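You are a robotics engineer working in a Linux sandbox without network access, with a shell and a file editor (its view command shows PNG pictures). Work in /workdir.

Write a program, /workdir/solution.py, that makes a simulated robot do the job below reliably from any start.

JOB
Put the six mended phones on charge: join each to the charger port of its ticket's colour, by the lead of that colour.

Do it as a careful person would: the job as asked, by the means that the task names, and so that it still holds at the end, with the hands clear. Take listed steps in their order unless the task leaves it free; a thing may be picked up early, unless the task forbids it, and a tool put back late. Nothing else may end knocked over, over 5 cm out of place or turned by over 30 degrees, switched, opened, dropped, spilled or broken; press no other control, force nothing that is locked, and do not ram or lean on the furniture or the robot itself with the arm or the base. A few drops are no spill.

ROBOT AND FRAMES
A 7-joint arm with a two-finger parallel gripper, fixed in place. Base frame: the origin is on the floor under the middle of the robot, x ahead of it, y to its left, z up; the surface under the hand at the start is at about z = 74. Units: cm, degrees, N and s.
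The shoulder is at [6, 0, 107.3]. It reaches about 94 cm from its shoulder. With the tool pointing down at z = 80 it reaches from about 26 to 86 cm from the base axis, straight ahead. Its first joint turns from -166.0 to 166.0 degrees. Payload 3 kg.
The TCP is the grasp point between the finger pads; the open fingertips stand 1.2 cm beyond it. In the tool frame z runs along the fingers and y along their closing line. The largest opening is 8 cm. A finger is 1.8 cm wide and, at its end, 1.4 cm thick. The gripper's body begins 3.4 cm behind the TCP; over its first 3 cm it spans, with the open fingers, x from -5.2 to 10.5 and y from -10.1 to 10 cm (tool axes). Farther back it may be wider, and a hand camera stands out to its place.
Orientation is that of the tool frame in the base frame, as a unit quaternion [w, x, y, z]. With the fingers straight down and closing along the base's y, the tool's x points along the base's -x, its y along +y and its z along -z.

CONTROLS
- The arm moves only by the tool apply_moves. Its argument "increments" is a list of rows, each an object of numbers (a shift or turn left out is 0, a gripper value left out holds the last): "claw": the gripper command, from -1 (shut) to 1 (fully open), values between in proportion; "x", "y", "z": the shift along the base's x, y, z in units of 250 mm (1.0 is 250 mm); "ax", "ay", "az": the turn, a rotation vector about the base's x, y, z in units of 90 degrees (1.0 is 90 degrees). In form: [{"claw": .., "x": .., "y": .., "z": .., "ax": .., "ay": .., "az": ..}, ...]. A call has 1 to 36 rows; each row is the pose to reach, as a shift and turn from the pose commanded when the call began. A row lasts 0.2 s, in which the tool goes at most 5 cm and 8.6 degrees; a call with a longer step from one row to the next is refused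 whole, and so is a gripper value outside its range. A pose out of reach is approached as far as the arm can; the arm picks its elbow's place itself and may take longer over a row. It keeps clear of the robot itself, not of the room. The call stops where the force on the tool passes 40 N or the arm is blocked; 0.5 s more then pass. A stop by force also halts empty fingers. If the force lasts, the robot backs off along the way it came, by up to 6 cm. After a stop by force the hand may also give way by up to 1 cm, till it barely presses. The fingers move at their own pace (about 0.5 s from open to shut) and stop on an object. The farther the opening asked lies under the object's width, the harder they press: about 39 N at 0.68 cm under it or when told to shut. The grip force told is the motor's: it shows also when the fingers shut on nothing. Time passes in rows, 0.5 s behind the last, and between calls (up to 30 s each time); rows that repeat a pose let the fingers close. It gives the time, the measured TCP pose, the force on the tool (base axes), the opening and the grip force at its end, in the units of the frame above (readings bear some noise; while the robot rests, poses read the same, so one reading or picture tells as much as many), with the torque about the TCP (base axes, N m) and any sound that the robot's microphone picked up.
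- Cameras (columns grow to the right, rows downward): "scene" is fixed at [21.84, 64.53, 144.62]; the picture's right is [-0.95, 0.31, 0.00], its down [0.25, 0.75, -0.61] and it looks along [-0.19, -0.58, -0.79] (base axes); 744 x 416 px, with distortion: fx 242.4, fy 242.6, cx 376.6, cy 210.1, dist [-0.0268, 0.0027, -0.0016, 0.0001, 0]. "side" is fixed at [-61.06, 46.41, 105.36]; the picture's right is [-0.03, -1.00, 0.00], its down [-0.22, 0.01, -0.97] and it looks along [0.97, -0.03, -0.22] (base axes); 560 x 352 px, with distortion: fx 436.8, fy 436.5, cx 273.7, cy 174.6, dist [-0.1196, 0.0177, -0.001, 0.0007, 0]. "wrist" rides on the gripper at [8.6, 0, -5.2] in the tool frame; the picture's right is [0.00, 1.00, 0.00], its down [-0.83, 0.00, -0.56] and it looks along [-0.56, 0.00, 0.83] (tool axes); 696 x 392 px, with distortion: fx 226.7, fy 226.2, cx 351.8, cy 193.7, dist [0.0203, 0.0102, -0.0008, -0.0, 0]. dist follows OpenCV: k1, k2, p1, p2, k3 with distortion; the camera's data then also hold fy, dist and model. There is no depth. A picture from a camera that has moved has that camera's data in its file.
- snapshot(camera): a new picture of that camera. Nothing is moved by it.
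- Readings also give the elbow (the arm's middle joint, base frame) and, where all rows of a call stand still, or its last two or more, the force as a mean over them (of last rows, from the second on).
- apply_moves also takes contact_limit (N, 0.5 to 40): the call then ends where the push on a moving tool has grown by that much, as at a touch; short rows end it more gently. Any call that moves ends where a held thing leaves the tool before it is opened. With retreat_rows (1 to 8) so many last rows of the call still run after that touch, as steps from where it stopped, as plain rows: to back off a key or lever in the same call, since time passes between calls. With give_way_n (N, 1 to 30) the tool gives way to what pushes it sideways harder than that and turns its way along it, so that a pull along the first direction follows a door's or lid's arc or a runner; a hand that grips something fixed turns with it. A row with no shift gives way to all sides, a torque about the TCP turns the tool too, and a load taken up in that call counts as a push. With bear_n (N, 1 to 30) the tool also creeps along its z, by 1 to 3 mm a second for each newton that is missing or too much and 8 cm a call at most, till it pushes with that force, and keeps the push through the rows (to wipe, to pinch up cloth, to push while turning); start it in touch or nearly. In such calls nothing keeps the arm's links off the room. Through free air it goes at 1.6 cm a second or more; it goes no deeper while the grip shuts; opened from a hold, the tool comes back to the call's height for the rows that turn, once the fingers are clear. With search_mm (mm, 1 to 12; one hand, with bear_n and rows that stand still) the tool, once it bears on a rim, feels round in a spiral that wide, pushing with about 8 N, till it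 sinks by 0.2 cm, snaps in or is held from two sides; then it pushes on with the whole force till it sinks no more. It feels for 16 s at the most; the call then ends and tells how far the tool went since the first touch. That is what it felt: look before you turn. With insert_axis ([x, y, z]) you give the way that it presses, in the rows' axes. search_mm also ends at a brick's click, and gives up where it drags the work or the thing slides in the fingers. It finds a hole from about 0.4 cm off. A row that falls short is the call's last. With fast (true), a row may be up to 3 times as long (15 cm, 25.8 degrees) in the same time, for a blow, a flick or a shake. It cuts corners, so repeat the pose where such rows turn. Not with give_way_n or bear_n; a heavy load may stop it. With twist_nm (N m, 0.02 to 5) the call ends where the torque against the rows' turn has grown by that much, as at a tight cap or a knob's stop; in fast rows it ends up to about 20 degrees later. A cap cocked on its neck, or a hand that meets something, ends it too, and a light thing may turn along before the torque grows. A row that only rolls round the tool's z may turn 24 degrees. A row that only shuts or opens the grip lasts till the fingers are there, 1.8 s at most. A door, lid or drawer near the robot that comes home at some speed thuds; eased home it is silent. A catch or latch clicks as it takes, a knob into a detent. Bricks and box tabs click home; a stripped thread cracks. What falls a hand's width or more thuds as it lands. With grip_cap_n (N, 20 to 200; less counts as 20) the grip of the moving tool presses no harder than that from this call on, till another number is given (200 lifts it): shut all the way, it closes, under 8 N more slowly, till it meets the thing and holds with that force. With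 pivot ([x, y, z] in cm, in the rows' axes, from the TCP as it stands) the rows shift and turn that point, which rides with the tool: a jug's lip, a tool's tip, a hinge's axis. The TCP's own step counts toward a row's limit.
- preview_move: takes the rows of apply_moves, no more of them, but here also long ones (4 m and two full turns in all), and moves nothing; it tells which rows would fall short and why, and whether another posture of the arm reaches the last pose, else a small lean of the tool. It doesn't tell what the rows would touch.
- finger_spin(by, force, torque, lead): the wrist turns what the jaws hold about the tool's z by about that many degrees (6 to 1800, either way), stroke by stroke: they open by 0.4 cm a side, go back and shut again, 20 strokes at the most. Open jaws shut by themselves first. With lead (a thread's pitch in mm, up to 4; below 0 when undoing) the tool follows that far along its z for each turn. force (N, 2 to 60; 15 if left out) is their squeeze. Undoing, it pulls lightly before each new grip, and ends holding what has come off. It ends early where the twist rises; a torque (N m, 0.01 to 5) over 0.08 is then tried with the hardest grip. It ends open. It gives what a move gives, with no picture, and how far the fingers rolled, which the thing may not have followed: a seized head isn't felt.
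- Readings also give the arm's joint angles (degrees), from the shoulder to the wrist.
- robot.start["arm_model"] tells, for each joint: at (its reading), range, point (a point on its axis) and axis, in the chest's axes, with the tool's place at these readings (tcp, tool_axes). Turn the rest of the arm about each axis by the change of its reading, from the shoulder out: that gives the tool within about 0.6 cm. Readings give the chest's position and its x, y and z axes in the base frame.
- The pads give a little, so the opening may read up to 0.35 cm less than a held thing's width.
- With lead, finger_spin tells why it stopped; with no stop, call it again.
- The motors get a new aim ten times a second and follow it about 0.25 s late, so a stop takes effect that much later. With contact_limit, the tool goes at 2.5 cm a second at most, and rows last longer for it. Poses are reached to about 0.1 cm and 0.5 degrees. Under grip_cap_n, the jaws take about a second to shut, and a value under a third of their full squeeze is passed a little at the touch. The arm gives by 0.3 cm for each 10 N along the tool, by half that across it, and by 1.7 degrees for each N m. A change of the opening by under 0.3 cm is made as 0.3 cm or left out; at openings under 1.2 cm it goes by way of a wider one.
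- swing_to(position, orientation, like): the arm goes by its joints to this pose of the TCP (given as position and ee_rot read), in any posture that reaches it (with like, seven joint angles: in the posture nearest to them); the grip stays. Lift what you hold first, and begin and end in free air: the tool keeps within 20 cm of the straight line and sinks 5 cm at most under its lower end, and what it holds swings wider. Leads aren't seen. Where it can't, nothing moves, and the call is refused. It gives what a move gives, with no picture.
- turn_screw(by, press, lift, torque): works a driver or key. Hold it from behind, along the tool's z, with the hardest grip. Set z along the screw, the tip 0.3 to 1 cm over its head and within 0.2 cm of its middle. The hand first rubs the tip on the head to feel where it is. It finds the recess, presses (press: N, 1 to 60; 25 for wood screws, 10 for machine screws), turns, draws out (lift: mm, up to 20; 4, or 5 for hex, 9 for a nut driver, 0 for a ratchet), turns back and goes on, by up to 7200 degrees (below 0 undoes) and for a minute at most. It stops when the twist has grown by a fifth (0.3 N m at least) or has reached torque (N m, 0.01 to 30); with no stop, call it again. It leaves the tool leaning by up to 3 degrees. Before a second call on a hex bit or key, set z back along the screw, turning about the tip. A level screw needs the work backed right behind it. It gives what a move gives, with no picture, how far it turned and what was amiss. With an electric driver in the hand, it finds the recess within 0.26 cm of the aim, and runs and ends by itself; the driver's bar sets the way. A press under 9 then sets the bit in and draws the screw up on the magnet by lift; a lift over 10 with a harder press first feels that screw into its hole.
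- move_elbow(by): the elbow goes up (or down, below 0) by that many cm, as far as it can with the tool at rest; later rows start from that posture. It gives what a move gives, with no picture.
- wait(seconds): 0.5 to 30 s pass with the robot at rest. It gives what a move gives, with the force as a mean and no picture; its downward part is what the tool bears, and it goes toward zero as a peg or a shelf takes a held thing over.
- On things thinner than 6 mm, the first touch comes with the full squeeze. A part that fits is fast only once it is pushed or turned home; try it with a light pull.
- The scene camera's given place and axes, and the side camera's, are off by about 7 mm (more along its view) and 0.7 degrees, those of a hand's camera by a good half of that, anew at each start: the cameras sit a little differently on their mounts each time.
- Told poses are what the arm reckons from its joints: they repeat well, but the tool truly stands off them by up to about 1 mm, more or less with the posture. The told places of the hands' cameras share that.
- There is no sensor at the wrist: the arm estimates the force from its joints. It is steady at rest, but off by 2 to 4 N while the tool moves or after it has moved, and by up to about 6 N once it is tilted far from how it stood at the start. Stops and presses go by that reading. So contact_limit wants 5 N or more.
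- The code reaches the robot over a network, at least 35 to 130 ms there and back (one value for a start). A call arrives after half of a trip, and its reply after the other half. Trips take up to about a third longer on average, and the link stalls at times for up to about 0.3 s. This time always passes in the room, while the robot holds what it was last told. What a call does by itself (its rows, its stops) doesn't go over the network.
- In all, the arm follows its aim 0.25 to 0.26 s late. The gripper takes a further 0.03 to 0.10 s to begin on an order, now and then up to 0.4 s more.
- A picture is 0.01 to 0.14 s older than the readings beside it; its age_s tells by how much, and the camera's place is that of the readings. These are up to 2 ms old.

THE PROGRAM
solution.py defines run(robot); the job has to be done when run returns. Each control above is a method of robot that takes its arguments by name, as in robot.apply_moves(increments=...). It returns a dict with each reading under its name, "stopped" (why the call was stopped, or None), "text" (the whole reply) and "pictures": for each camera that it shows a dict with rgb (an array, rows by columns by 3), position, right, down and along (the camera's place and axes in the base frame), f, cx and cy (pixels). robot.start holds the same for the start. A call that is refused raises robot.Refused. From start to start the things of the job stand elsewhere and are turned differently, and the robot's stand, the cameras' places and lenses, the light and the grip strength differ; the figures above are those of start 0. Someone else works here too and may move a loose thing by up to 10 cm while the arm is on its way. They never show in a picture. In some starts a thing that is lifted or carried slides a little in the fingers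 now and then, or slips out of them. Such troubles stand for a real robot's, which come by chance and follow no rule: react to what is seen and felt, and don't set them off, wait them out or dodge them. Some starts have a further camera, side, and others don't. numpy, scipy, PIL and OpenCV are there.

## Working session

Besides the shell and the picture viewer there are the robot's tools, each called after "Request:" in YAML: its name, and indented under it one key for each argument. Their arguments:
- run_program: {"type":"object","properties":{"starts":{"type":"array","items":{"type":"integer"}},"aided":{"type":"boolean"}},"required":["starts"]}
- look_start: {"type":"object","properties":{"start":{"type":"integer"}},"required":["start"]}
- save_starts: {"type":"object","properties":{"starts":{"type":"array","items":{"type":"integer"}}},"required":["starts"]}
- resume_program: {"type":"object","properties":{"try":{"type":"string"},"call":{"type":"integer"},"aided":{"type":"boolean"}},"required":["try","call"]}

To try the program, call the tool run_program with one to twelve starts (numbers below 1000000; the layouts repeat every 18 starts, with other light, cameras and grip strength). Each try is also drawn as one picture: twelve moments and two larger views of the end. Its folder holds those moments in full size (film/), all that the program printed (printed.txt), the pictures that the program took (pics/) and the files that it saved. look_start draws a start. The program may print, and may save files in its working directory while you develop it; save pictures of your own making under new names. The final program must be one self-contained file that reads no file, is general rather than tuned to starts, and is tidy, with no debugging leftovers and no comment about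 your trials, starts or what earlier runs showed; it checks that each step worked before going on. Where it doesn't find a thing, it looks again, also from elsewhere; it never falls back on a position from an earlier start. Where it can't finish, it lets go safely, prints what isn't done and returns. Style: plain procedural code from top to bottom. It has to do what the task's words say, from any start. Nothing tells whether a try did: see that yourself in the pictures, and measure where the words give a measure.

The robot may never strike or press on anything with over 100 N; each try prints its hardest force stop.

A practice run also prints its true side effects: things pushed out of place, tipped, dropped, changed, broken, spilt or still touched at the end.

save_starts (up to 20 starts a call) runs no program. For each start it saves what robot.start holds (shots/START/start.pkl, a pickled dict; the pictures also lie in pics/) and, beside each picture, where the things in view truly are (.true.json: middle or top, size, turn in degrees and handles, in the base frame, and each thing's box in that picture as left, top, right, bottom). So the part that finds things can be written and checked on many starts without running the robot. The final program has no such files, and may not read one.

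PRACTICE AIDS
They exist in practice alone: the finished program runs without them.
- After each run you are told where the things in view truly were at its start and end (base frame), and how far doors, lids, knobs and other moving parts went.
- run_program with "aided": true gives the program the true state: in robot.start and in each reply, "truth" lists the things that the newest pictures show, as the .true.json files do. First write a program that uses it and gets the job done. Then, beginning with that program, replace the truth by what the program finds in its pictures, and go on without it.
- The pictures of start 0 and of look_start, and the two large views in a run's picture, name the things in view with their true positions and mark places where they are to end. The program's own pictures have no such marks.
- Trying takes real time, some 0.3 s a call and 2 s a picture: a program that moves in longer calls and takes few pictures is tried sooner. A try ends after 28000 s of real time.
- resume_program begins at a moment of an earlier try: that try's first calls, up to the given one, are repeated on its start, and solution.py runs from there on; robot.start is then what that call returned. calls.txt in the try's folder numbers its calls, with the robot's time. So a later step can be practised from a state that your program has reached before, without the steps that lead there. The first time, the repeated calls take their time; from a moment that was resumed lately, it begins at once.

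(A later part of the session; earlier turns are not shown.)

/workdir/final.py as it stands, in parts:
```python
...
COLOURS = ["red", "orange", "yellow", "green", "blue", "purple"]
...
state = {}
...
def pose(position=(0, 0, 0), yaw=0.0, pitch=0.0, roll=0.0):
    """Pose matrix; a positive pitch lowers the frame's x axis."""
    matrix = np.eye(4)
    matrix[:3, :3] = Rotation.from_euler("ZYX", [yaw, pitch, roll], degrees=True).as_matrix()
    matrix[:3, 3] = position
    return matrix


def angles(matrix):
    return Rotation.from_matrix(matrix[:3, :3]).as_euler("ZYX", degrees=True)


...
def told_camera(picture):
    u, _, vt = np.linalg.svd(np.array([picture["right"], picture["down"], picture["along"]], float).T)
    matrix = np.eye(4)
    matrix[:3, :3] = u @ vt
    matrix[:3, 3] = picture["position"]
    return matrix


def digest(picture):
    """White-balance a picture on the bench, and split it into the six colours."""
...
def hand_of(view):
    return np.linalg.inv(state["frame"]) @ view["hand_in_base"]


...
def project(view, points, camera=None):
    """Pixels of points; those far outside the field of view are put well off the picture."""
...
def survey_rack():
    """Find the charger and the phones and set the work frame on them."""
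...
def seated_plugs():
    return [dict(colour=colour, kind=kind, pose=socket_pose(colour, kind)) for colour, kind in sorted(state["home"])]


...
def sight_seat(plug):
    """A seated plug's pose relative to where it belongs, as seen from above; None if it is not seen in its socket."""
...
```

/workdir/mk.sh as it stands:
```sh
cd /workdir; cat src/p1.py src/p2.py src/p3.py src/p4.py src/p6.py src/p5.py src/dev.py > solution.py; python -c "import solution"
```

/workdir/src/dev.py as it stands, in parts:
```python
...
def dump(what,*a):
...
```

Request:
run_program:
  starts: [1011,1032,1053,1074,1095,1116]

```text
start 1011: the program ran to its end; ended at 1366 s after 1114 calls; force stops 0; side effects: none; picture: runs/038_start1011/film.png
truly, at the start (base frame, cm): yellow lead middle [12.7, 51.3, 74.2]; wide yellow plug middle [22.6, 59.4, 74.4], turned -59.0 degrees; slim yellow plug middle [24.0, 54.8, 74.3], turned -63.0 degrees; red lead middle [5.9, 63.0, 74.3]; wide red plug middle [5.7, 75.5, 74.4], turned -11.0 degrees; slim red plug middle [10.7, 74.4, 74.3], turned -12.0 degrees; green lead middle [34.5, 25.6, 74.2]; wide green plug middle [37.4, 37.6, 74.4], turned -26.0 degrees; slim green plug middle [42.1, 35.3, 74.3], turned -26.0 degrees; purple lead middle [8.3, 57.1, 74.3]; wide purple plug middle [15.5, 67.2, 74.4], turned -44.0 degrees; slim purple plug middle [19.0, 63.4, 74.3], turned -48.0 degrees; orange lead middle [42.9, 23.6, 74.2]; wide orange plug middle [47.9, 34.9, 74.4], turned -36.0 degrees; slim orange plug middle [52.1, 31.9, 74.3], turned -36.0 degrees; blue lead middle [20.5, 47.1, 74.2]
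truly, at the end (base frame, cm): yellow lead middle [17.8, 62.9, 76.1]; wide yellow plug middle [34.4, 57.8, 76.5], turned -45.0 degrees; slim yellow plug middle [12.8, 79.5, 76.6], turned -44.0 degrees; red lead middle [17.2, 60.8, 75.1]; wide red plug middle [30.0, 62.2, 76.4], turned -46.0 degrees; slim red plug middle [18.9, 73.5, 76.6], turned -44.0 degrees; green lead middle [23.3, 54.6, 75.2]; wide green plug middle [36.5, 55.7, 76.4], turned -49.0 degrees; slim green plug middle [25.0, 67.4, 76.6], turned -44.0 degrees; purple lead middle [34.9, 40.4, 75.1]; wide purple plug middle [41.0, 51.2, 76.4], turned -43.0 degrees; slim purple plug middle [46.2, 46.2, 76.6], turned -45.0 degrees; orange lead middle [35.4, 43.2, 75.1]; wide orange plug middle [32.2, 60.0, 76.4], turned -46.0 degrees; slim orange plug middle [52.3, 40.1, 76.6], turned -45.0 degrees; blue lead middle [41.6, 36.7, 75.4]

start 1032: the program ran to its end; ended at 1311 s after 1025 calls; force stops 0; side effects: none; picture: runs/038_start1032/film.png
truly, at the start (base frame, cm): yellow lead middle [12.7, 41.2, 74.2]; wide yellow plug middle [17.8, 52.0, 74.4], turned -44.0 degrees; slim yellow plug middle [22.5, 49.4, 74.3], turned -39.0 degrees; red lead middle [-10.0, 65.6, 74.2]; wide red plug middle [1.3, 70.8, 74.4], turned -77.0 degrees; slim red plug middle [2.4, 65.7, 74.3], turned -77.0 degrees; green lead middle [29.8, 24.9, 74.2]; wide green plug middle [38.0, 34.2, 74.4], turned -54.0 degrees; slim green plug middle [41.1, 30.0, 74.3], turned -54.0 degrees; purple lead middle [3.1, 39.1, 74.0]; wide purple plug middle [11.1, 49.9, 74.4], turned -45.0 degrees; slim purple plug middle [14.2, 42.9, 74.4], turned -50.0 degrees; orange lead middle [32.4, 12.0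, 74.1]; wide orange plug middle [37.8, 23.2, 74.4], turned -38.0 degrees; slim orange plug middle [41.9, 19.9, 74.3], turned -38.0 degrees; blue lead middle [19.4, 34.1, 74.2]
truly, at the end (base frame, cm): yellow lead middle [14.2, 59.4, 76.1]; wide yellow plug middle [30.9, 54.3, 76.4], turned -45.0 degrees; slim yellow plug middle [9.2, 76.1, 76.6], turned -44.0 degrees; red lead middle [13.5, 57.2, 75.1]; wide red plug middle [26.4, 58.7, 76.4], turned -47.0 degrees; slim red plug middle [15.4, 70.0, 76.6], turned -45.0 degrees; green lead middle [20.1, 50.5, 75.2]; wide green plug middle [33.0, 52.2, 76.4], turned -49.0 degrees; slim green plug middle [21.4, 63.9, 76.6], turned -44.0 degrees; purple lead middle [31.5, 36.7, 75.1]; wide purple plug middle [37.5, 47.7, 76.4], turned -43.0 degrees; slim purple plug middle [42.6, 42.7, 76.6], turned -45.0 degrees; orange lead middle [31.9, 39.6, 75.1]; wide orange plug middle [28.7, 56.5, 76.4], turned -45.0 degrees; slim orange plug middle [48.7, 36.6, 76.6], turned -46.0 degrees; blue lead middle [38.0, 33.2, 75.3]

start 1053: the program ran to its end; ended at 1486 s after 1141 calls; force stops 0; side effects: none; picture: runs/038_start1053/film.png
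truly, at the start (base frame, cm): yellow lead middle [12.0, 41.5, 74.2]; wide yellow plug middle [22.2, 48.6, 74.4], turned -67.0 degrees; slim yellow plug middle [24.2, 43.8, 74.3], turned -67.0 degrees; red lead middle [-7.9, 66.8, 74.2]; wide red plug middle [2.9, 73.0, 74.4], turned -72.0 degrees; slim red plug middle [4.4, 68.0, 74.3], turned -72.0 degrees; green lead middle [30.2, 19.2, 74.4]; wide green plug middle [34.5, 31.3, 74.4], turned -33.0 degrees; slim green plug middle [39.2, 27.3, 74.3], turned -31.0 degrees; purple lead middle [1.2, 48.8, 74.2]; wide purple plug middle [7.8, 59.3, 74.4], turned -44.0 degrees; slim purple plug middle [11.5, 55.6, 74.3], turned -44.0 degrees; orange lead middle [30.8, 16.6, 74.3]; wide orange plug middle [40.9, 23.8, 74.5], turned -59.0 degrees; slim orange plug middle [42.9, 19.0, 74.3], turned -63.0 degrees; blue lead middle [28.9, 31.6, 74.2]
truly, at the end (base frame, cm): yellow lead middle [14.2, 59.4, 76.1]; wide yellow plug middle [30.9, 54.3, 76.4], turned -45.0 degrees; slim yellow plug middle [9.2, 76.1, 76.6], turned -45.0 degrees; red lead middle [13.4, 57.4, 75.1]; wide red plug middle [26.4, 58.7, 76.4], turned -46.0 degrees; slim red plug middle [15.3, 70.0, 76.6], turned -45.0 degrees; green lead middle [19.7, 51.3, 75.2]; wide green plug middle [33.1, 52.1, 76.2], turned -45.0 degrees; slim green plug middle [21.4, 63.9, 76.6], turned -44.0 degrees; purple lead middle [32.6, 35.9, 75.0]; wide purple plug middle [37.5, 47.7, 76.4], turned -42.0 degrees; slim purple plug middle [42.7, 42.6, 76.6], turned -45.0 degrees; orange lead middle [31.8, 39.8, 75.1]; wide orange plug middle [28.6, 56.5, 76.4], turned -48.0 degrees; slim orange plug middle [48.7, 36.6, 76.6], turned -46.0 degrees; blue lead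 middle [37.6, 33.9, 75.4]

start 1074: the program ran to its end; ended at 1692 s after 1262 calls; force stops 0; side effects: none; picture: runs/038_start1074/film.png
truly, at the start (base frame, cm): yellow lead middle [40.0, 8.6, 74.2]; wide yellow plug middle [52.2, 6.7, 74.4], turned -111.0 degrees; slim yellow plug middle [50.3, 1.8, 74.3], turned -111.0 degrees; red lead middle [30.2, 33.2, 74.2]; wide red plug middle [41.9, 28.9, 74.4], turned -122.0 degrees; slim red plug middle [39.1, 24.5, 74.3], turned -122.0 degrees; green lead middle [32.1, -16.9, 74.2]; wide green plug middle [43.2, -11.5, 74.4], turned -76.0 degrees; slim green plug middle [44.5, -16.5, 74.3], turned -76.0 degrees; purple lead middle [36.4, 21.3, 74.2]; wide purple plug middle [47.6, 15.9, 74.4], turned -128.0 degrees; slim purple plug middle [44.4, 11.8, 74.3], turned -128.0 degrees; orange lead middle [35.9, -38.5, 74.2]; wide orange plug middle [46.2, -31.5, 74.4], turned -68.0 degrees; slim orange plug middle [48.1, -36.3, 74.3], turned -68.0 degrees; blue lead middle [38.0, -6.6, 74.2]
truly, at the end (base frame, cm): yellow lead middle [47.4, 16.9, 76.1]; wide yellow plug middle [55.2, 1.5, 76.4], turned -91.0 degrees; slim yellow plug middle [55.3, 32.2, 76.6], turned -89.0 degrees; red lead middle [45.1, 15.4, 75.1]; wide red plug middle [55.2, 7.8, 76.4], turned -92.0 degrees; slim red plug middle [55.3, 23.6, 76.6], turned -89.0 degrees; green lead middle [45.1, 7.3, 75.1]; wide green plug middle [55.2, -1.4, 76.4], turned -94.0 degrees; slim green plug middle [55.3, 15.0, 76.6], turned -89.0 degrees; purple lead middle [43.3, -11.8, 75.1]; wide purple plug middle [55.2, -7.8, 76.4], turned -88.0 degrees; slim purple plug middle [55.3, -15.0, 76.6], turned -90.0 degrees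; orange lead middle [45.6, -9.5, 75.1]; wide orange plug middle [55.2, 4.6, 76.4], turned -90.0 degrees; slim orange plug middle [55.3, -23.6, 76.6], turned -90.0 degrees; blue lead middle [45.8, -17.4, 75.3]

start 1095: the program ran to its end; ended at 1500 s after 1155 calls; force stops 0; side effects: none; picture: runs/038_start1095/film.png
truly, at the start (base frame, cm): yellow lead middle [15.7, 50.2, 74.2]; wide yellow plug middle [25.8, 57.5, 74.4], turned -66.0 degrees; slim yellow plug middle [27.9, 52.7, 74.3], turned -66.0 degrees; red lead middle [-2.0, 58.8, 74.3]; wide red plug middle [2.5, 70.4, 74.4], turned -34.0 degrees; slim red plug middle [6.7, 67.6, 74.4], turned -35.0 degrees; green lead middle [29.0, 24.2, 74.2]; wide green plug middle [34.0, 36.9, 74.4], turned -29.0 degrees; slim green plug middle [36.6, 32.0, 74.4], turned -27.0 degrees; purple lead middle [5.4, 60.2, 74.3]; wide purple plug middle [16.6, 65.7, 74.4], turned -75.0 degrees; slim purple plug middle [17.7, 60.6, 74.3], turned -76.0 degrees; orange lead middle [35.6, 21.5, 74.2]; wide orange plug middle [42.9, 31.5, 74.4], turned -44.0 degrees; slim orange plug middle [46.4, 27.7, 74.3], turned -49.0 degrees; blue lead middle [29.2, 35.8, 74.2]
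truly, at the end (base frame, cm): yellow lead middle [18.1, 63.2, 76.2]; wide yellow plug middle [34.4, 57.9, 76.4], turned -45.0 degrees; slim yellow plug middle [12.8, 79.5, 76.6], turned -43.0 degrees; red lead middle [16.9, 61.0, 75.2]; wide red plug middle [30.0, 62.3, 76.4], turned -47.0 degrees; slim red plug middle [18.9, 73.5, 76.6], turned -44.0 degrees; green lead middle [23.4, 54.4, 75.3]; wide green plug middle [36.5, 55.7, 76.4], turned -49.0 degrees; slim green plug middle [25.0, 67.4, 76.6], turned -44.0 degrees; purple lead middle [35.1, 40.2, 75.1]; wide purple plug middle [41.0, 51.2, 76.4], turned -43.0 degrees; slim purple plug middle [46.2, 46.2, 76.6], turned -45.0 degrees; orange lead middle [35.5, 43.1, 75.0]; wide orange plug middle [32.2, 60.0, 76.4], turned -45.0 degrees; slim orange plug middle [52.2, 40.1, 76.6], turned -46.0 degrees; blue lead middle [41.2, 37.1, 75.5]

start 1116: the program ran to its end; ended at 1415 s after 1111 calls; force stops 0; side effects: none; picture: runs/038_start1116/film.png
truly, at the start (base frame, cm): yellow lead middle [13.6, 55.9, 74.2]; wide yellow plug middle [24.9, 61.3, 74.4], turned -77.0 degrees; slim yellow plug middle [26.0, 56.2, 74.3], turned -77.0 degrees; red lead middle [-4.4, 61.1, 74.3]; wide red plug middle [2.2, 71.4, 74.4], turned -41.0 degrees; slim red plug middle [6.0, 68.1, 74.3], turned -45.0 degrees; green lead middle [27.2, 32.8, 74.3]; wide green plug middle [37.1, 40.1, 74.5], turned -66.0 degrees; slim green plug middle [39.5, 35.2, 74.3], turned -65.0 degrees; purple lead middle [6.7, 62.3, 74.3]; wide purple plug middle [16.8, 69.3, 74.4], turned -65.0 degrees; slim purple plug middle [19.1, 64.6, 74.3], turned -65.0 degrees; orange lead middle [47.8, 19.9,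 74.2]; wide orange plug middle [50.9, 31.9, 74.4], turned -27.0 degrees; slim orange plug middle [55.5, 29.6, 74.3], turned -27.0 degrees; blue lead middle [29.5, 38.5, 74.3]
truly, at the end (base frame, cm): yellow lead middle [17.8, 63.0, 76.0]; wide yellow plug middle [34.4, 57.9, 76.4], turned -46.0 degrees; slim yellow plug middle [12.8, 79.6, 76.6], turned -44.0 degrees; red lead middle [16.9, 61.1, 75.1]; wide red plug middle [30.0, 62.3, 76.4], turned -47.0 degrees; slim red plug middle [18.9, 73.5, 76.6], turned -44.0 degrees; green lead middle [23.4, 54.5, 75.2]; wide green plug middle [36.5, 55.7, 76.3], turned -49.0 degrees; slim green plug middle [24.9, 67.4, 76.6], turned -44.0 degrees; purple lead middle [35.0, 40.4, 75.1]; wide purple plug middle [41.0, 51.2, 76.4], turned -43.0 degrees; slim purple plug middle [46.2, 46.2, 76.6], turned -45.0 degrees; orange lead middle [35.4, 43.2, 75.0]; wide orange plug middle [32.2, 60.0, 76.4], turned -45.0 degrees; slim orange plug middle [52.3, 40.1, 76.6], turned -45.0 degrees; blue lead middle [41.5, 36.8, 75.4]
```

```bash
cd /workdir && cmp solution.py old/final_038.py && echo unchanged
```

```text
unchanged
```

Request:
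run_program:
  starts: [2000,2003,2006,2009,2012,2015]

```text
start 2000: the program ran to its end; ended at 1437 s after 1147 calls; force stops 0; side effects: none; picture: runs/039_start2000/film.png
truly, at the start (base frame, cm): yellow lead middle [19.7, 44.1, 74.3]; wide yellow plug middle [19.8, 56.5, 74.4], turned -13.0 degrees; slim yellow plug middle [24.9, 55.4, 74.3], turned -11.0 degrees; red lead middle [-4.8, 66.0, 74.4]; wide red plug middle [-1.6, 77.5, 74.4], turned -35.0 degrees; slim red plug middle [3.6, 75.8, 74.3], turned -31.0 degrees; green lead middle [30.0, 31.3, 74.2]; wide green plug middle [37.3, 41.4, 74.4], turned -48.0 degrees; slim green plug middle [40.7, 37.5, 74.3], turned -48.0 degrees; purple lead middle [-3.5, 61.4, 74.2]; wide purple plug middle [7.0, 68.6, 74.4], turned -67.0 degrees; slim purple plug middle [8.5, 63.6, 74.3], turned -65.0 degrees; orange lead middle [46.9, 16.1, 74.2]; wide orange plug middle [46.5, 28.6, 74.4], turned -10.0 degrees; slim orange plug middle [51.6, 27.6, 74.3], turned -10.0 degrees; blue lead middle [18.7, 41.5, 74.4]
truly, at the end (base frame, cm): yellow lead middle [11.0, 63.3, 76.1]; wide yellow plug middle [27.3, 57.9, 76.4], turned -45.0 degrees; slim yellow plug middle [5.7, 79.5, 76.6], turned -44.0 degrees; red lead middle [9.8, 61.3, 75.1]; wide red plug middle [22.9, 62.3, 76.4], turned -47.0 degrees; slim red plug middle [11.8, 73.5, 76.6], turned -44.0 degrees; green lead middle [16.4, 55.1, 75.3]; wide green plug middle [29.6, 55.5, 76.3], turned -41.0 degrees; slim green plug middle [17.9, 67.4, 76.6], turned -44.0 degrees; purple lead middle [29.4, 39.1, 75.2]; wide purple plug middle [34.0, 51.2, 76.4], turned -41.0 degrees; slim purple plug middle [39.1, 46.1,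 76.6], turned -44.0 degrees; orange lead middle [28.4, 43.3, 75.0]; wide orange plug middle [25.0, 60.1, 76.4], turned -48.0 degrees; slim orange plug middle [45.2, 40.1, 76.6], turned -46.0 degrees; blue lead middle [34.7, 36.9, 75.5]

start 2003: the program ran to its end; ended at 1251 s after 985 calls; force stops 0; side effects: none; picture: runs/039_start2003/film.png
truly, at the start (base frame, cm): yellow lead middle [15.7, 47.5, 74.3]; wide yellow plug middle [25.9, 54.6, 74.4], turned -66.0 degrees; slim yellow plug middle [27.9, 49.8, 74.3], turned -67.0 degrees; red lead middle [-5.3, 60.4, 74.2]; wide red plug middle [3.3, 69.4, 74.4], turned -56.0 degrees; slim red plug middle [6.2, 65.1, 74.3], turned -56.0 degrees; green lead middle [26.6, 21.3, 74.2]; wide green plug middle [31.9, 32.6, 74.4], turned -36.0 degrees; slim green plug middle [35.9, 29.4, 74.3], turned -40.0 degrees; purple lead middle [11.8, 51.6, 74.3]; wide purple plug middle [13.4, 63.7, 74.4], turned -20.0 degrees; slim purple plug middle [18.4, 62.4, 74.3], turned -19.0 degrees; orange lead middle [43.1, 12.1, 74.2]; wide orange plug middle [47.3, 23.9, 74.4], turned -32.0 degrees; slim orange plug middle [51.7, 21.1, 74.3], turned -32.0 degrees; blue lead middle [22.5, 31.0, 74.2]
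truly, at the end (base frame, cm): yellow lead middle [14.2, 59.5, 76.0]; wide yellow plug middle [30.9, 54.3, 76.4], turned -45.0 degrees; slim yellow plug middle [9.2, 76.0, 76.6], turned -44.0 degrees; red lead middle [13.5, 57.2, 75.1]; wide red plug middle [26.5, 58.7, 76.4], turned -45.0 degrees; slim red plug middle [15.4, 69.9, 76.6], turned -45.0 degrees; green lead middle [20.3, 50.7, 75.3]; wide green plug middle [33.1, 52.0, 76.4], turned -42.0 degrees; slim green plug middle [21.5, 63.8, 76.6], turned -44.0 degrees; purple lead middle [32.3, 36.1, 75.1]; wide purple plug middle [37.5, 47.7, 76.4], turned -44.0 degrees; slim purple plug middle [42.7, 42.6, 76.6], turned -45.0 degrees; orange lead middle [31.9, 39.8, 75.0]; wide orange plug middle [28.6, 56.5, 76.4], turned -49.0 degrees; slim orange plug middle [48.7, 36.6, 76.6], turned -46.0 degrees; blue lead middle [38.2, 33.0, 75.3]

start 2006: the program ran to its end; ended at 1207 s after 1074 calls; force stops 0; side effects: none; picture: runs/039_start2006/film.png
truly, at the start (base frame, cm): yellow lead middle [12.0, 53.9, 74.2]; wide yellow plug middle [22.8, 60.3, 74.4], turned -66.0 degrees; slim yellow plug middle [24.2, 55.2, 74.3], turned -68.0 degrees; red lead middle [0.5, 64.3, 74.2]; wide red plug middle [2.4, 76.6, 74.4], turned -21.0 degrees; slim red plug middle [7.3, 74.7, 74.3], turned -21.0 degrees; green lead middle [25.1, 32.1, 74.3]; wide green plug middle [30.7, 43.2, 74.4], turned -39.0 degrees; slim green plug middle [34.7, 39.9, 74.3], turned -39.0 degrees; purple lead middle [5.4, 55.0, 74.3]; wide purple plug middle [8.1, 68.6, 74.4], turned -19.0 degrees; slim purple plug middle [12.4, 63.4, 74.4], turned -14.0 degrees; orange lead middle [38.9, 23.1, 74.2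]; wide orange plug middle [45.3, 33.8, 74.4], turned -43.0 degrees; slim orange plug middle [49.1, 30.2, 74.3], turned -43.0 degrees; blue lead middle [30.0, 40.7, 74.2]
truly, at the end (base frame, cm): yellow lead middle [14.2, 66.5, 76.0]; wide yellow plug middle [30.9, 61.4, 76.4], turned -45.0 degrees; slim yellow plug middle [9.2, 83.1, 76.6], turned -45.0 degrees; red lead middle [13.5, 64.3, 75.1]; wide red plug middle [26.5, 65.8, 76.4], turned -45.0 degrees; slim red plug middle [15.3, 77.0, 76.6], turned -45.0 degrees; green lead middle [19.9, 58.4, 75.3]; wide green plug middle [33.1, 59.1, 76.4], turned -41.0 degrees; slim green plug middle [21.4, 70.9, 76.6], turned -43.0 degrees; purple lead middle [31.9, 43.4, 75.1]; wide purple plug middle [37.5, 54.7, 76.4], turned -42.0 degrees; slim purple plug middle [42.6, 49.7, 76.6], turned -45.0 degrees; orange lead middle [31.9, 46.8, 75.0]; wide orange plug middle [28.6, 63.6, 76.4], turned -47.0 degrees; slim orange plug middle [48.7, 43.7, 76.6], turned -46.0 degrees; blue lead middle [37.9, 40.3, 75.4]

start 2009: the program ran to its end; ended at 1406 s after 1138 calls; force stops 0; side effects: none; picture: runs/039_start2009/film.png
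truly, at the start (base frame, cm): yellow lead middle [30.6, 44.0, 74.2]; wide yellow plug middle [32.9, 55.1, 74.4], turned -6.0 degrees; slim yellow plug middle [38.1, 54.5, 74.3], turned -6.0 degrees; red lead middle [6.3, 50.7, 74.0]; wide red plug middle [12.9, 61.2, 74.4], turned -44.0 degrees; slim red plug middle [16.6, 57.5, 74.3], turned -44.0 degrees; green lead middle [41.1, 24.4, 74.2]; wide green plug middle [45.8, 35.9, 74.4], turned -34.0 degrees; slim green plug middle [50.1, 32.9, 74.3], turned -34.0 degrees; purple lead middle [14.0, 57.4, 74.3]; wide purple plug middle [23.0, 66.6, 74.4], turned -68.0 degrees; slim purple plug middle [24.9, 61.7, 74.3], turned -68.0 degrees; orange lead middle [53.7, 21.1, 74.2]; wide orange plug middle [61.4, 30.8, 74.4], turned -51.0 degrees; slim orange plug middle [64.7, 26.8, 74.3], turned -51.0 degrees; blue lead middle [32.1, 35.9, 74.2]
truly, at the end (base frame, cm): yellow lead middle [25.4, 62.7, 76.2]; wide yellow plug middle [41.5, 57.9, 76.4], turned -45.0 degrees; slim yellow plug middle [20.0, 79.3, 76.6], turned -36.0 degrees; red lead middle [24.2, 60.7, 75.1]; wide red plug middle [37.1, 62.3, 76.4], turned -45.0 degrees; slim red plug middle [25.9, 73.5, 76.6], turned -45.0 degrees; green lead middle [30.6, 54.8, 75.0]; wide green plug middle [43.7, 55.6, 76.3], turned -42.0 degrees; slim green plug middle [32.0, 67.4, 76.6], turned -45.0 degrees; purple lead middle [43.9, 38.9, 75.1]; wide purple plug middle [48.1, 51.2, 76.4], turned -43.0 degrees; slim purple plug middle [53.2, 46.2, 76.6], turned -45.0 degrees; orange lead middle [42.5, 43.3, 75.1]; wide orange plug middle [39.2, 60.1, 76.4], turned -48.0 degrees; slim orange plug middle [59.3, 40.1, 76.6], turned -46.0 degrees; blue lead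 middle [48.6, 36.7, 75.4]

start 2012: the program ran to its end; ended at 1459 s after 1244 calls; force stops 0; side effects: none; picture: runs/039_start2012/film.png
truly, at the start (base frame, cm): yellow lead middle [21.5, 50.0, 74.2]; wide yellow plug middle [29.7, 59.4, 74.4], turned -53.0 degrees; slim yellow plug middle [32.8, 55.2, 74.3], turned -53.0 degrees; red lead middle [2.4, 66.3, 74.2]; wide red plug middle [9.9, 76.2, 74.4], turned -49.0 degrees; slim red plug middle [13.3, 72.3, 74.3], turned -49.0 degrees; green lead middle [39.1, 32.1, 74.2]; wide green plug middle [47.1, 41.7, 74.4], turned -52.0 degrees; slim green plug middle [50.3, 37.5, 74.3], turned -52.0 degrees; purple lead middle [11.7, 60.5, 74.2]; wide purple plug middle [20.0, 69.7, 74.4], turned -54.0 degrees; slim purple plug middle [23.0, 65.4, 74.3], turned -54.0 degrees; orange lead middle [47.2, 28.6, 74.2]; wide orange plug middle [57.7, 35.2, 74.4], turned -70.0 degrees; slim orange plug middle [59.5, 30.3, 74.3], turned -70.0 degrees; blue lead middle [30.8, 38.3, 74.2]
truly, at the end (base frame, cm): yellow lead middle [21.6, 66.7, 76.2]; wide yellow plug middle [38.0, 61.4, 76.4], turned -45.0 degrees; slim yellow plug middle [16.3, 83.1, 76.6], turned -43.0 degrees; red lead middle [20.6, 64.2, 75.1]; wide red plug middle [33.5, 65.8, 76.4], turned -47.0 degrees; slim red plug middle [22.4, 77.0, 76.6], turned -44.0 degrees; green lead middle [27.1, 58.0, 75.1]; wide green plug middle [40.1, 59.2, 76.3], turned -46.0 degrees; slim green plug middle [28.5, 70.9, 76.6], turned -43.0 degrees; purple lead middle [38.5, 43.9, 75.1]; wide purple plug middle [44.6, 54.7, 76.4], turned -43.0 degrees; slim purple plug middle [49.7, 49.7, 76.6], turned -45.0 degrees; orange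 lead middle [39.0, 46.8, 75.1]; wide orange plug middle [35.7, 63.6, 76.4], turned -47.0 degrees; slim orange plug middle [55.8, 43.6, 76.6], turned -46.0 degrees; blue lead middle [45.1, 40.3, 75.4]

start 2015: the program ran to its end; ended at 1493 s after 1106 calls; force stops 0; side effects: none; picture: runs/039_start2015/film.png
truly, at the start (base frame, cm): yellow lead middle [24.6, 40.5, 74.3]; wide yellow plug middle [33.9, 48.7, 74.4], turned -60.0 degrees; slim yellow plug middle [36.4, 44.2, 74.3], turned -62.0 degrees; red lead middle [9.3, 61.7, 74.2]; wide red plug middle [15.2, 72.6, 74.4], turned -41.0 degrees; slim red plug middle [19.1, 69.2, 74.3], turned -41.0 degrees; green lead middle [48.8, 16.8, 74.4]; wide green plug middle [48.9, 29.6, 74.4], turned -15.0 degrees; slim green plug middle [53.9, 27.6, 74.4], turned -10.0 degrees; purple lead middle [16.3, 41.7, 74.3]; wide purple plug middle [19.1, 54.3, 74.4], turned -22.0 degrees; slim purple plug middle [22.8, 51.6, 74.3], turned -23.0 degrees; orange lead middle [49.5, 19.2, 74.3]; wide orange plug middle [59.3, 26.8, 74.4], turned -59.0 degrees; slim orange plug middle [61.6, 22.2, 74.3], turned -64.0 degrees; blue lead middle [33.2, 28.8, 74.2]
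truly, at the end (base frame, cm): yellow lead middle [24.4, 55.1, 75.5]; wide yellow plug middle [41.5, 50.8, 76.4], turned 134.0 degrees; slim yellow plug middle [19.9, 72.5, 76.6], turned 135.0 degrees; red lead middle [24.2, 53.6, 75.0]; wide red plug middle [37.1, 55.2, 76.4], turned -46.0 degrees; slim red plug middle [26.0, 66.4, 76.6], turned -44.0 degrees; green lead middle [30.8, 47.2, 75.2]; wide green plug middle [43.6, 48.6, 76.4], turned -49.0 degrees; slim green plug middle [32.1, 60.3, 76.6], turned -44.0 degrees; purple lead middle [41.8, 33.6, 75.1]; wide purple plug middle [48.1, 44.1, 76.4], turned -43.0 degrees; slim purple plug middle [53.2, 39.1, 76.6], turned -45.0 degrees; orange lead middle [42.5, 36.1, 75.2]; wide orange plug middle [39.3, 52.9, 76.4], turned -45.0 degrees; slim orange plug middle [59.3, 33.0, 76.6], turned -46.0 degrees; blue lead middle [48.6, 29.7, 75.4]
```

```bash
cd /workdir && cat runs/03[89]*/printed.txt | wc -c; python - <<'E'
import glob,cv2,numpy as np
def pics(run): return sorted(glob.glob(f'runs/{run}/pics/*wrist.png'),key=lambda f:int(f.split('/')[-1].split('_')[0]))
fs=pics('039_start2009'); print(len(fs)); print(open('runs/039_start2009/calls.txt').read().split('\n')[-60:][::3])
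ims=[]
for f in fs[-18:]:
    im=cv2.resize(cv2.imread(f),None,fx=0.5,fy=0.5,interpolation=cv2.INTER_AREA); cv2.putText(im,f.split('/')[-1][:-10],(3,14),0,0.5,(255,0,255),1); ims.append(im)
while len(ims)%4: ims.append(ims[0]*0)
cv2.imwrite('v/a.png',np.vstack([np.hstack(ims[i:i+4]) for i in range(0,len(ims),4)]))
E
```

```text
0
176
['1080 1368.4 s apply_moves', '1083 1374.9 s apply_moves', '1086 1376.9 s apply_moves', '1089 1379.0 s apply_moves', '1092 1381.8 s apply_moves', '1095 1382.1 s preview_move', '1098 1384.1 s preview_move', '1101 1384.3 s preview_move', '1104 1387.1 s preview_move', '1107 1390.2 s preview_move', '1110 1391.8 s preview_move', '1113 1393.3 s preview_move', '1116 1394.5 s preview_move', '1119 1395.8 s preview_move', '1122 1397.1 s preview_move', '1125 1398.3 s preview_move', '1128 1399.6 s preview_move', '1131 1401.2 s preview_move', '1134 1402.8 s preview_move', '1137 1404.5 s preview_move']
```

View /workdir/v/a.png

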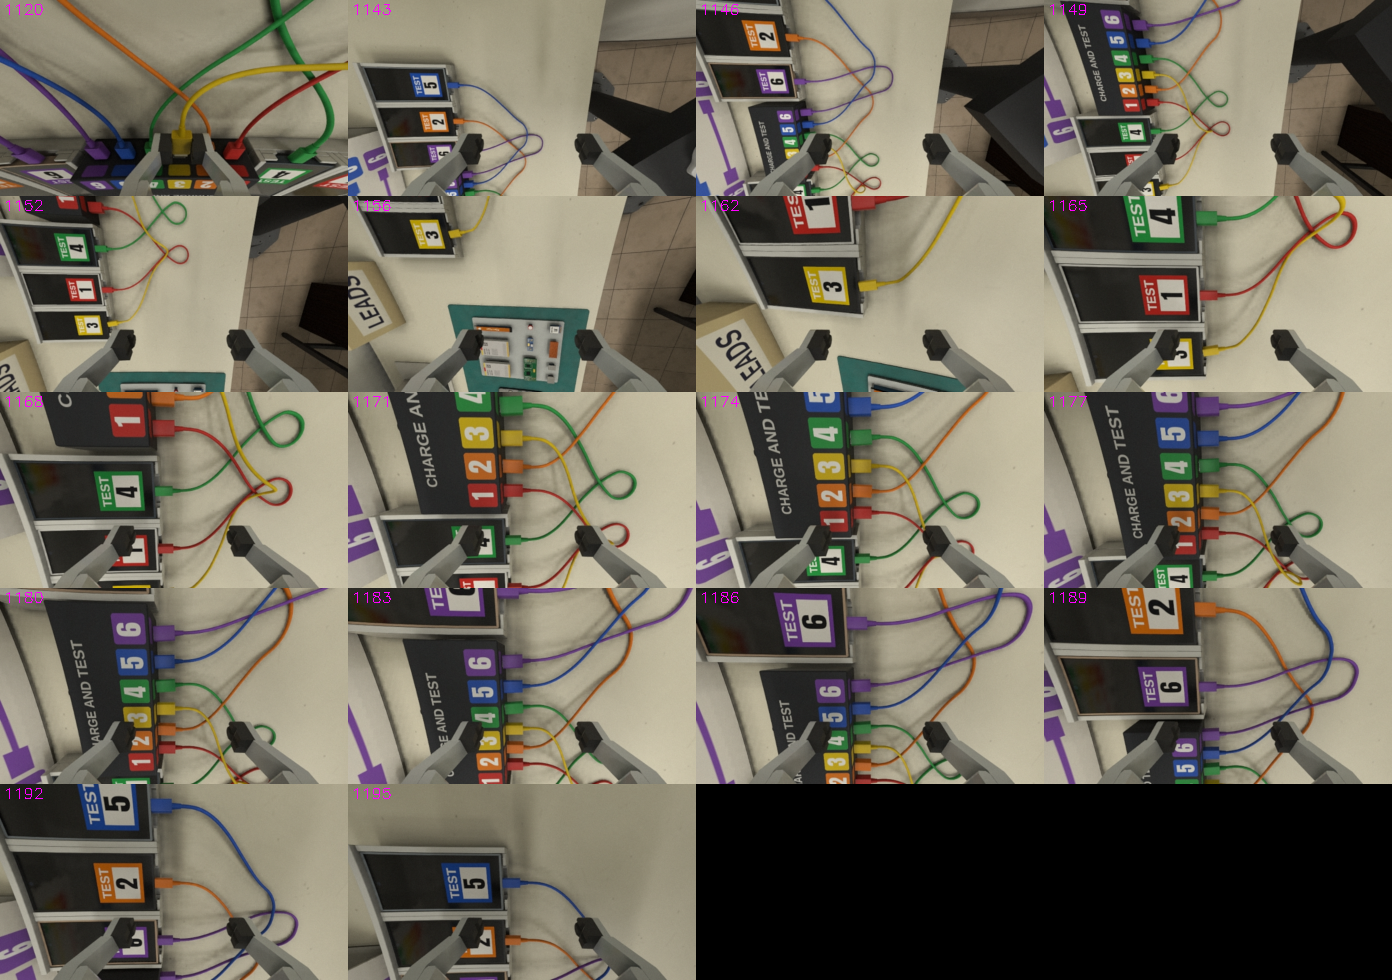

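```bash
cd /workdir && cat > t_end.py <<'E'
import glob,cv2,json,sys,numpy as np
import final as F
def pics(run): return sorted(glob.glob(f'{run}/pics/*wrist.png'),key=lambda f:int(f.split('/')[-1].split('_')[0]))
def load(f):
    p=json.load(open(f[:-3]+'json')); p['rgb']=cv2.imread(f)[:,:,::-1].copy(); return p
def view(f):
    p=load(f); v=F.digest(p); v['rgb']=p['rgb']; v['hand_in_base']=F.told_camera(p)@np.linalg.inv(F.state['told_mount']); return v
import pickle
mount=pickle.load(open('runs/037_start444/w010.pkl','rb'))['state']['told_mount']
F.move=F.travel=lambda *a,**k:True; F.reachable=lambda o,off=np.eye(4):o; F.hand=lambda:F.pose([30,30,20])
rows=[]
for run in sorted(sum((glob.glob('runs/'+a) for a in sys.argv[1:]),[])):
    fs=pics(run); it=iter(fs[1:]); F.state.update(frame=F.pose([0,0,74.]),told_mount=mount,mount=mount,home=set())
    F.look=lambda:view(next(it)); F.survey_rack()
    F.state['home']={(c,k) for c in range(6) for k in F.PLUGS}
    V=[view(f) for f in fs[-12:]]; V.sort(key=lambda v:-F.hand_of(v)[1,3]); s=''; crops=[]
    for plug,v in zip(sorted(F.seated_plugs(),key=lambda p:-p['pose'][1,3]),V):
        F.look=lambda:v; o=F.sight_seat(plug)
        s+=f" {plug['kind'][0].upper()}{F.COLOURS[plug['colour']][0]}"+('??' if o is None else f"{-o[0,3]*100:+03.0f}/{F.angles(o)[0]:+.0f}")
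        x,y=F.project(v,plug['pose'][:3,3]).astype(int); crops.append(cv2.resize(v['rgb'][y-20:y+20,x-42:x+28,::-1],None,fx=5,fy=5,interpolation=cv2.INTER_CUBIC))
    print(run[9:],s); rows.append((run,crops))
pickle.dump(rows,open('v/crops.pkl','wb'))
E
python t_end.py '03[89]_*' && python - <<'E'
import pickle,cv2,numpy as np
R=pickle.load(open('v/crops.pkl','rb')); ims=[]
for run,c in R:
    im=c[0].copy(); cv2.putText(im,run[14:],(3,14),0,0.5,(255,0,255),1); ims.append(im)
cv2.imwrite('v/a.png',np.vstack([np.hstack(ims[i:i+4]) for i in range(0,12,4)]))
E
```

```text
start1011  Sy+00/+1 Sr-07/+1 Sg-07/+1 Wr+08/-0 Wo+09/+0 Wy+04/-0 Wg+09/-3 Wb+05/+1 Wp+08/+2 Sp-06/+1 So-10/+0 Sb-08/-0
start1032  Sy-10/+1 Sr-06/+1 Sg-09/+1 Wr+04/-2 Wo+11/+1 Wy+02/+1 Wg+08/-3 Wb+08/+1 Wp+07/+2 Sp-04/+0 So-11/-1 Sb-07/+0
start1053  Sy-08/+1 Sr-04/+1 Sg-06/+1 Wr+03/-0 Wo+09/-1 Wy+04/+0 Wg+10/+2 Wb+03/+0 Wp+07/+4 Sp-04/+1 So-09/-0 Sb-08/+0
start1074  Sy-12/+0 Sr-09/+1 Sg-08/+1 Wr+09/-1 Wo+11/+1 Wy+04/-0 Wg+11/-3 Wb+08/+1 Wp+08/+2 Sp-06/+1 So-11/-0 Sb-08/+0
start1095  Sy-09/+2 Sr-07/+1 Sg-06/+1 Wr+04/-2 Wo+13/-0 Wy+04/+1 Wg+09/-3 Wb+03/+1 Wp+05/+2 Sp-02/+1 So-10/-0 Sb-10/+0
start1116  Sy-06/+1 Sr-05/+1 Sg-08/+0 Wr+08/-2 Wo+10/+0 Wy+01/-0 Wg+10/-2 Wb+07/+1 Wp+08/+2 Sp-05/+1 So-12/+0 Sb-06/-1
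start2000  Sy-11/+1 Sr-09/+1 Sg-10/+1 Wr+08/-1 Wo+10/-3 Wy+04/-0 Wg+12/+4 Wb+06/+1 Wp+09/+4 Sp-04/+2 So-11/-0 Sb-06/+0
start2003  Sy-11/+1 Sr-07/+1 Sg-07/+1 Wr+02/+0 Wo+10/-3 Wy+01/+0 Wg+08/+3 Wb+06/+2 Wp+09/+1 Sp-06/+1 So-10/-0 Sb-07/+0
start2006  Sy-11/+0 Sr-10/+1 Sg-08/+2 Wr+04/-0 Wo+08/-2 Wy+06/+1 Wg+08/+4 Wb+05/+1 Wp+08/+3 Sp-04/+1 So-11/-0 Sb-08/-1
start2009  Sy+08/+9 Sr-07/+1 Sg-05/-0 Wr-38/+0 Wo+10/-2 Wy+03/+0 Wg+10/+3 Wb-37/+1 Wp+08/+3 Sp-03/+1 So-08/-1 Sb-05/+0
start2012  Sy-05/+2 Sr-06/+1 Sg-06/+2 Wr+07/-1 Wo+11/-1 Wy-38/+0 Wg+10/+1 Wb+05/+1 Wp+07/+2 Sp-04/+0 So-09/+0 Sb-05/-0
start2015  Sy-12/+0 Sr-07/+1 Sg-09/+1 Wr+05/-1 Wo+11/-0 Wy+03/+0 Wg+10/-3 Wb+07/+1 Wp+08/+2 Sp-05/+0 So-11/-1 Sb-11/-0
```

View /workdir/v/a.png

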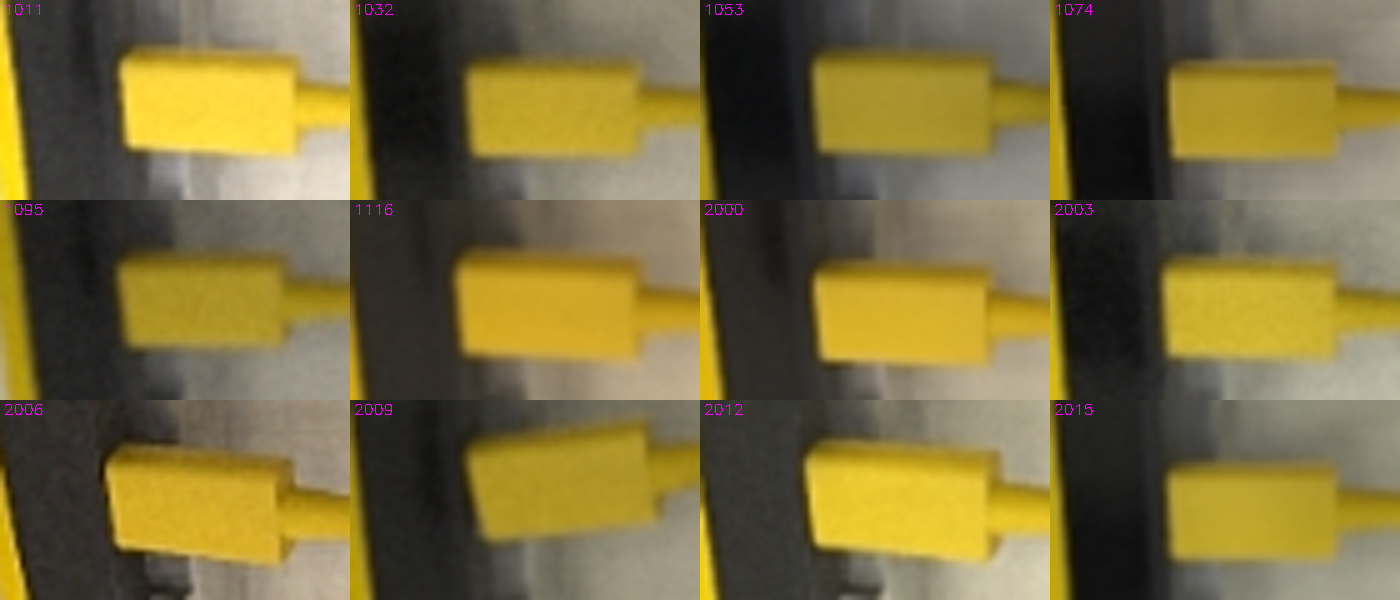

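```bash
cd /workdir && python - <<'E'
import pickle,cv2,numpy as np
R=dict(pickle.load(open('v/crops.pkl','rb')))
sel=[('039_start2009',3),('039_start2009',7),('039_start2012',5),('039_start2009',4),('039_start2012',3),('039_start2012',7),('039_start2009',5),('039_start2012',4)]
ims=[]
for r,i in sel:
    im=R['runs/'+r][i].copy(); cv2.putText(im,f'{r[9:]} {i}',(3,14),0,0.5,(255,0,255),1); ims.append(im)
cv2.imwrite('v/a.png',np.vstack([np.hstack(ims[i:i+4]) for i in (0,4)]))
E
sed -e 's/^        F.look=lambda:v; o=F.sight_seat(plug)/        F.look=lambda:v; o=F.sight_seat(plug); S=F.sight_socket(plug["colour"],plug["kind"],v); q=[F.fit_plug(plug["colour"],plug["kind"],S@F.pose([-a,0,0]),[v],[0.3,0.1,0.05,4,2,2],[7,5,3,2,2]) for a in (0,.4,.8)]; print(plug["kind"],plug["colour"],[(round(float((S-p)[0,3]),2),round(float(u[0]),2)) for p,u in q]) if plug["kind"]=="wide" else 0/' -e '/crops.pkl/d' t_end.py > t_end2.py; python t_end2.py 039_start2009 039_start2012; cat mkres.py; tail -3 runs/039_start2009/calls.txt
```

```text
wide 0 [(-0.38, 0.79), (0.03, 0.79), (0.8, 0.48)]
wide 1 [(0.1, 0.89), (0.12, 0.89), (0.78, 0.52)]
wide 2 [(-0.38, 0.78), (0.03, 0.8), (0.8, 0.5)]
wide 3 [(0.1, 0.91), (0.1, 0.89), (0.79, 0.48)]
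wide 4 [(-0.37, 0.79), (0.03, 0.79), (0.8, 0.48)]
wide 5 [(0.08, 0.94), (0.08, 0.94), (0.8, 0.5)]
start2009  Sy+08/+9 Sr-07/+1 Sg-05/-0 Wr-38/+0 Wo+10/-2 Wy+03/+0 Wg+10/+3 Wb-37/+1 Wp+08/+3 Sp-03/+1 So-08/-1 Sb-05/+0
wide 0 [(-0.39, 0.79), (0.07, 0.89), (1.02, 0.46)]
wide 1 [(0.11, 0.94), (0.12, 0.94), (1.0, 0.46)]
wide 2 [(-0.38, 0.79), (0.04, 0.79), (0.79, 0.46)]
wide 3 [(0.1, 0.91), (0.11, 0.91), (0.8, 0.48)]
wide 4 [(0.05, 0.94), (0.05, 0.94), (0.79, 0.5)]
wide 5 [(0.07, 0.94), (0.07, 0.94), (0.8, 0.5)]
start2012  Sy-05/+2 Sr-06/+1 Sg-06/+2 Wr+07/-1 Wo+11/-1 Wy-38/+0 Wg+10/+1 Wb+05/+1 Wp+07/+2 Sp-04/+0 So-09/+0 Sb-05/-0
# usage: python mkres.py RUN N  -> builds solution.py resuming from the state at look N; prints the call before that snapshot
import sys,pickle,base64,os
run,n=sys.argv[1],int(sys.argv[2]); os.system('sh mk.sh')
st=pickle.load(open(f'runs/{run}/w{n:03d}.pkl','rb'))['state']
st.setdefault('on_top',[]); st.setdefault('goes',[0]*6); st.setdefault('span',32.2)
for a in sys.argv[3:]:
    k,v=a.split('='); st[k]=eval(v)
open('solution.py','a').write(f'''
import base64
def run(robot):
    state.update(robot=robot, reading=robot.start, aim_in_base=hand_in_base(robot.start))
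    state.update(pickle.loads(base64.b64decode({base64.b64encode(pickle.dumps(st))!r})))
    NUM[0]={n-1}
    join_leads()
    print('home', len(state["home"]), 't', state["reading"]["time_s"])
''')
snaps=[l.split()[0] for l in open(f'runs/{run}/calls.txt') if 'snapshot' in l]
print('call',int(snaps[n-1])-1)
1136 1404.3 s snapshot
1137 1404.5 s preview_move
1138 1406.3 s apply_moves
```

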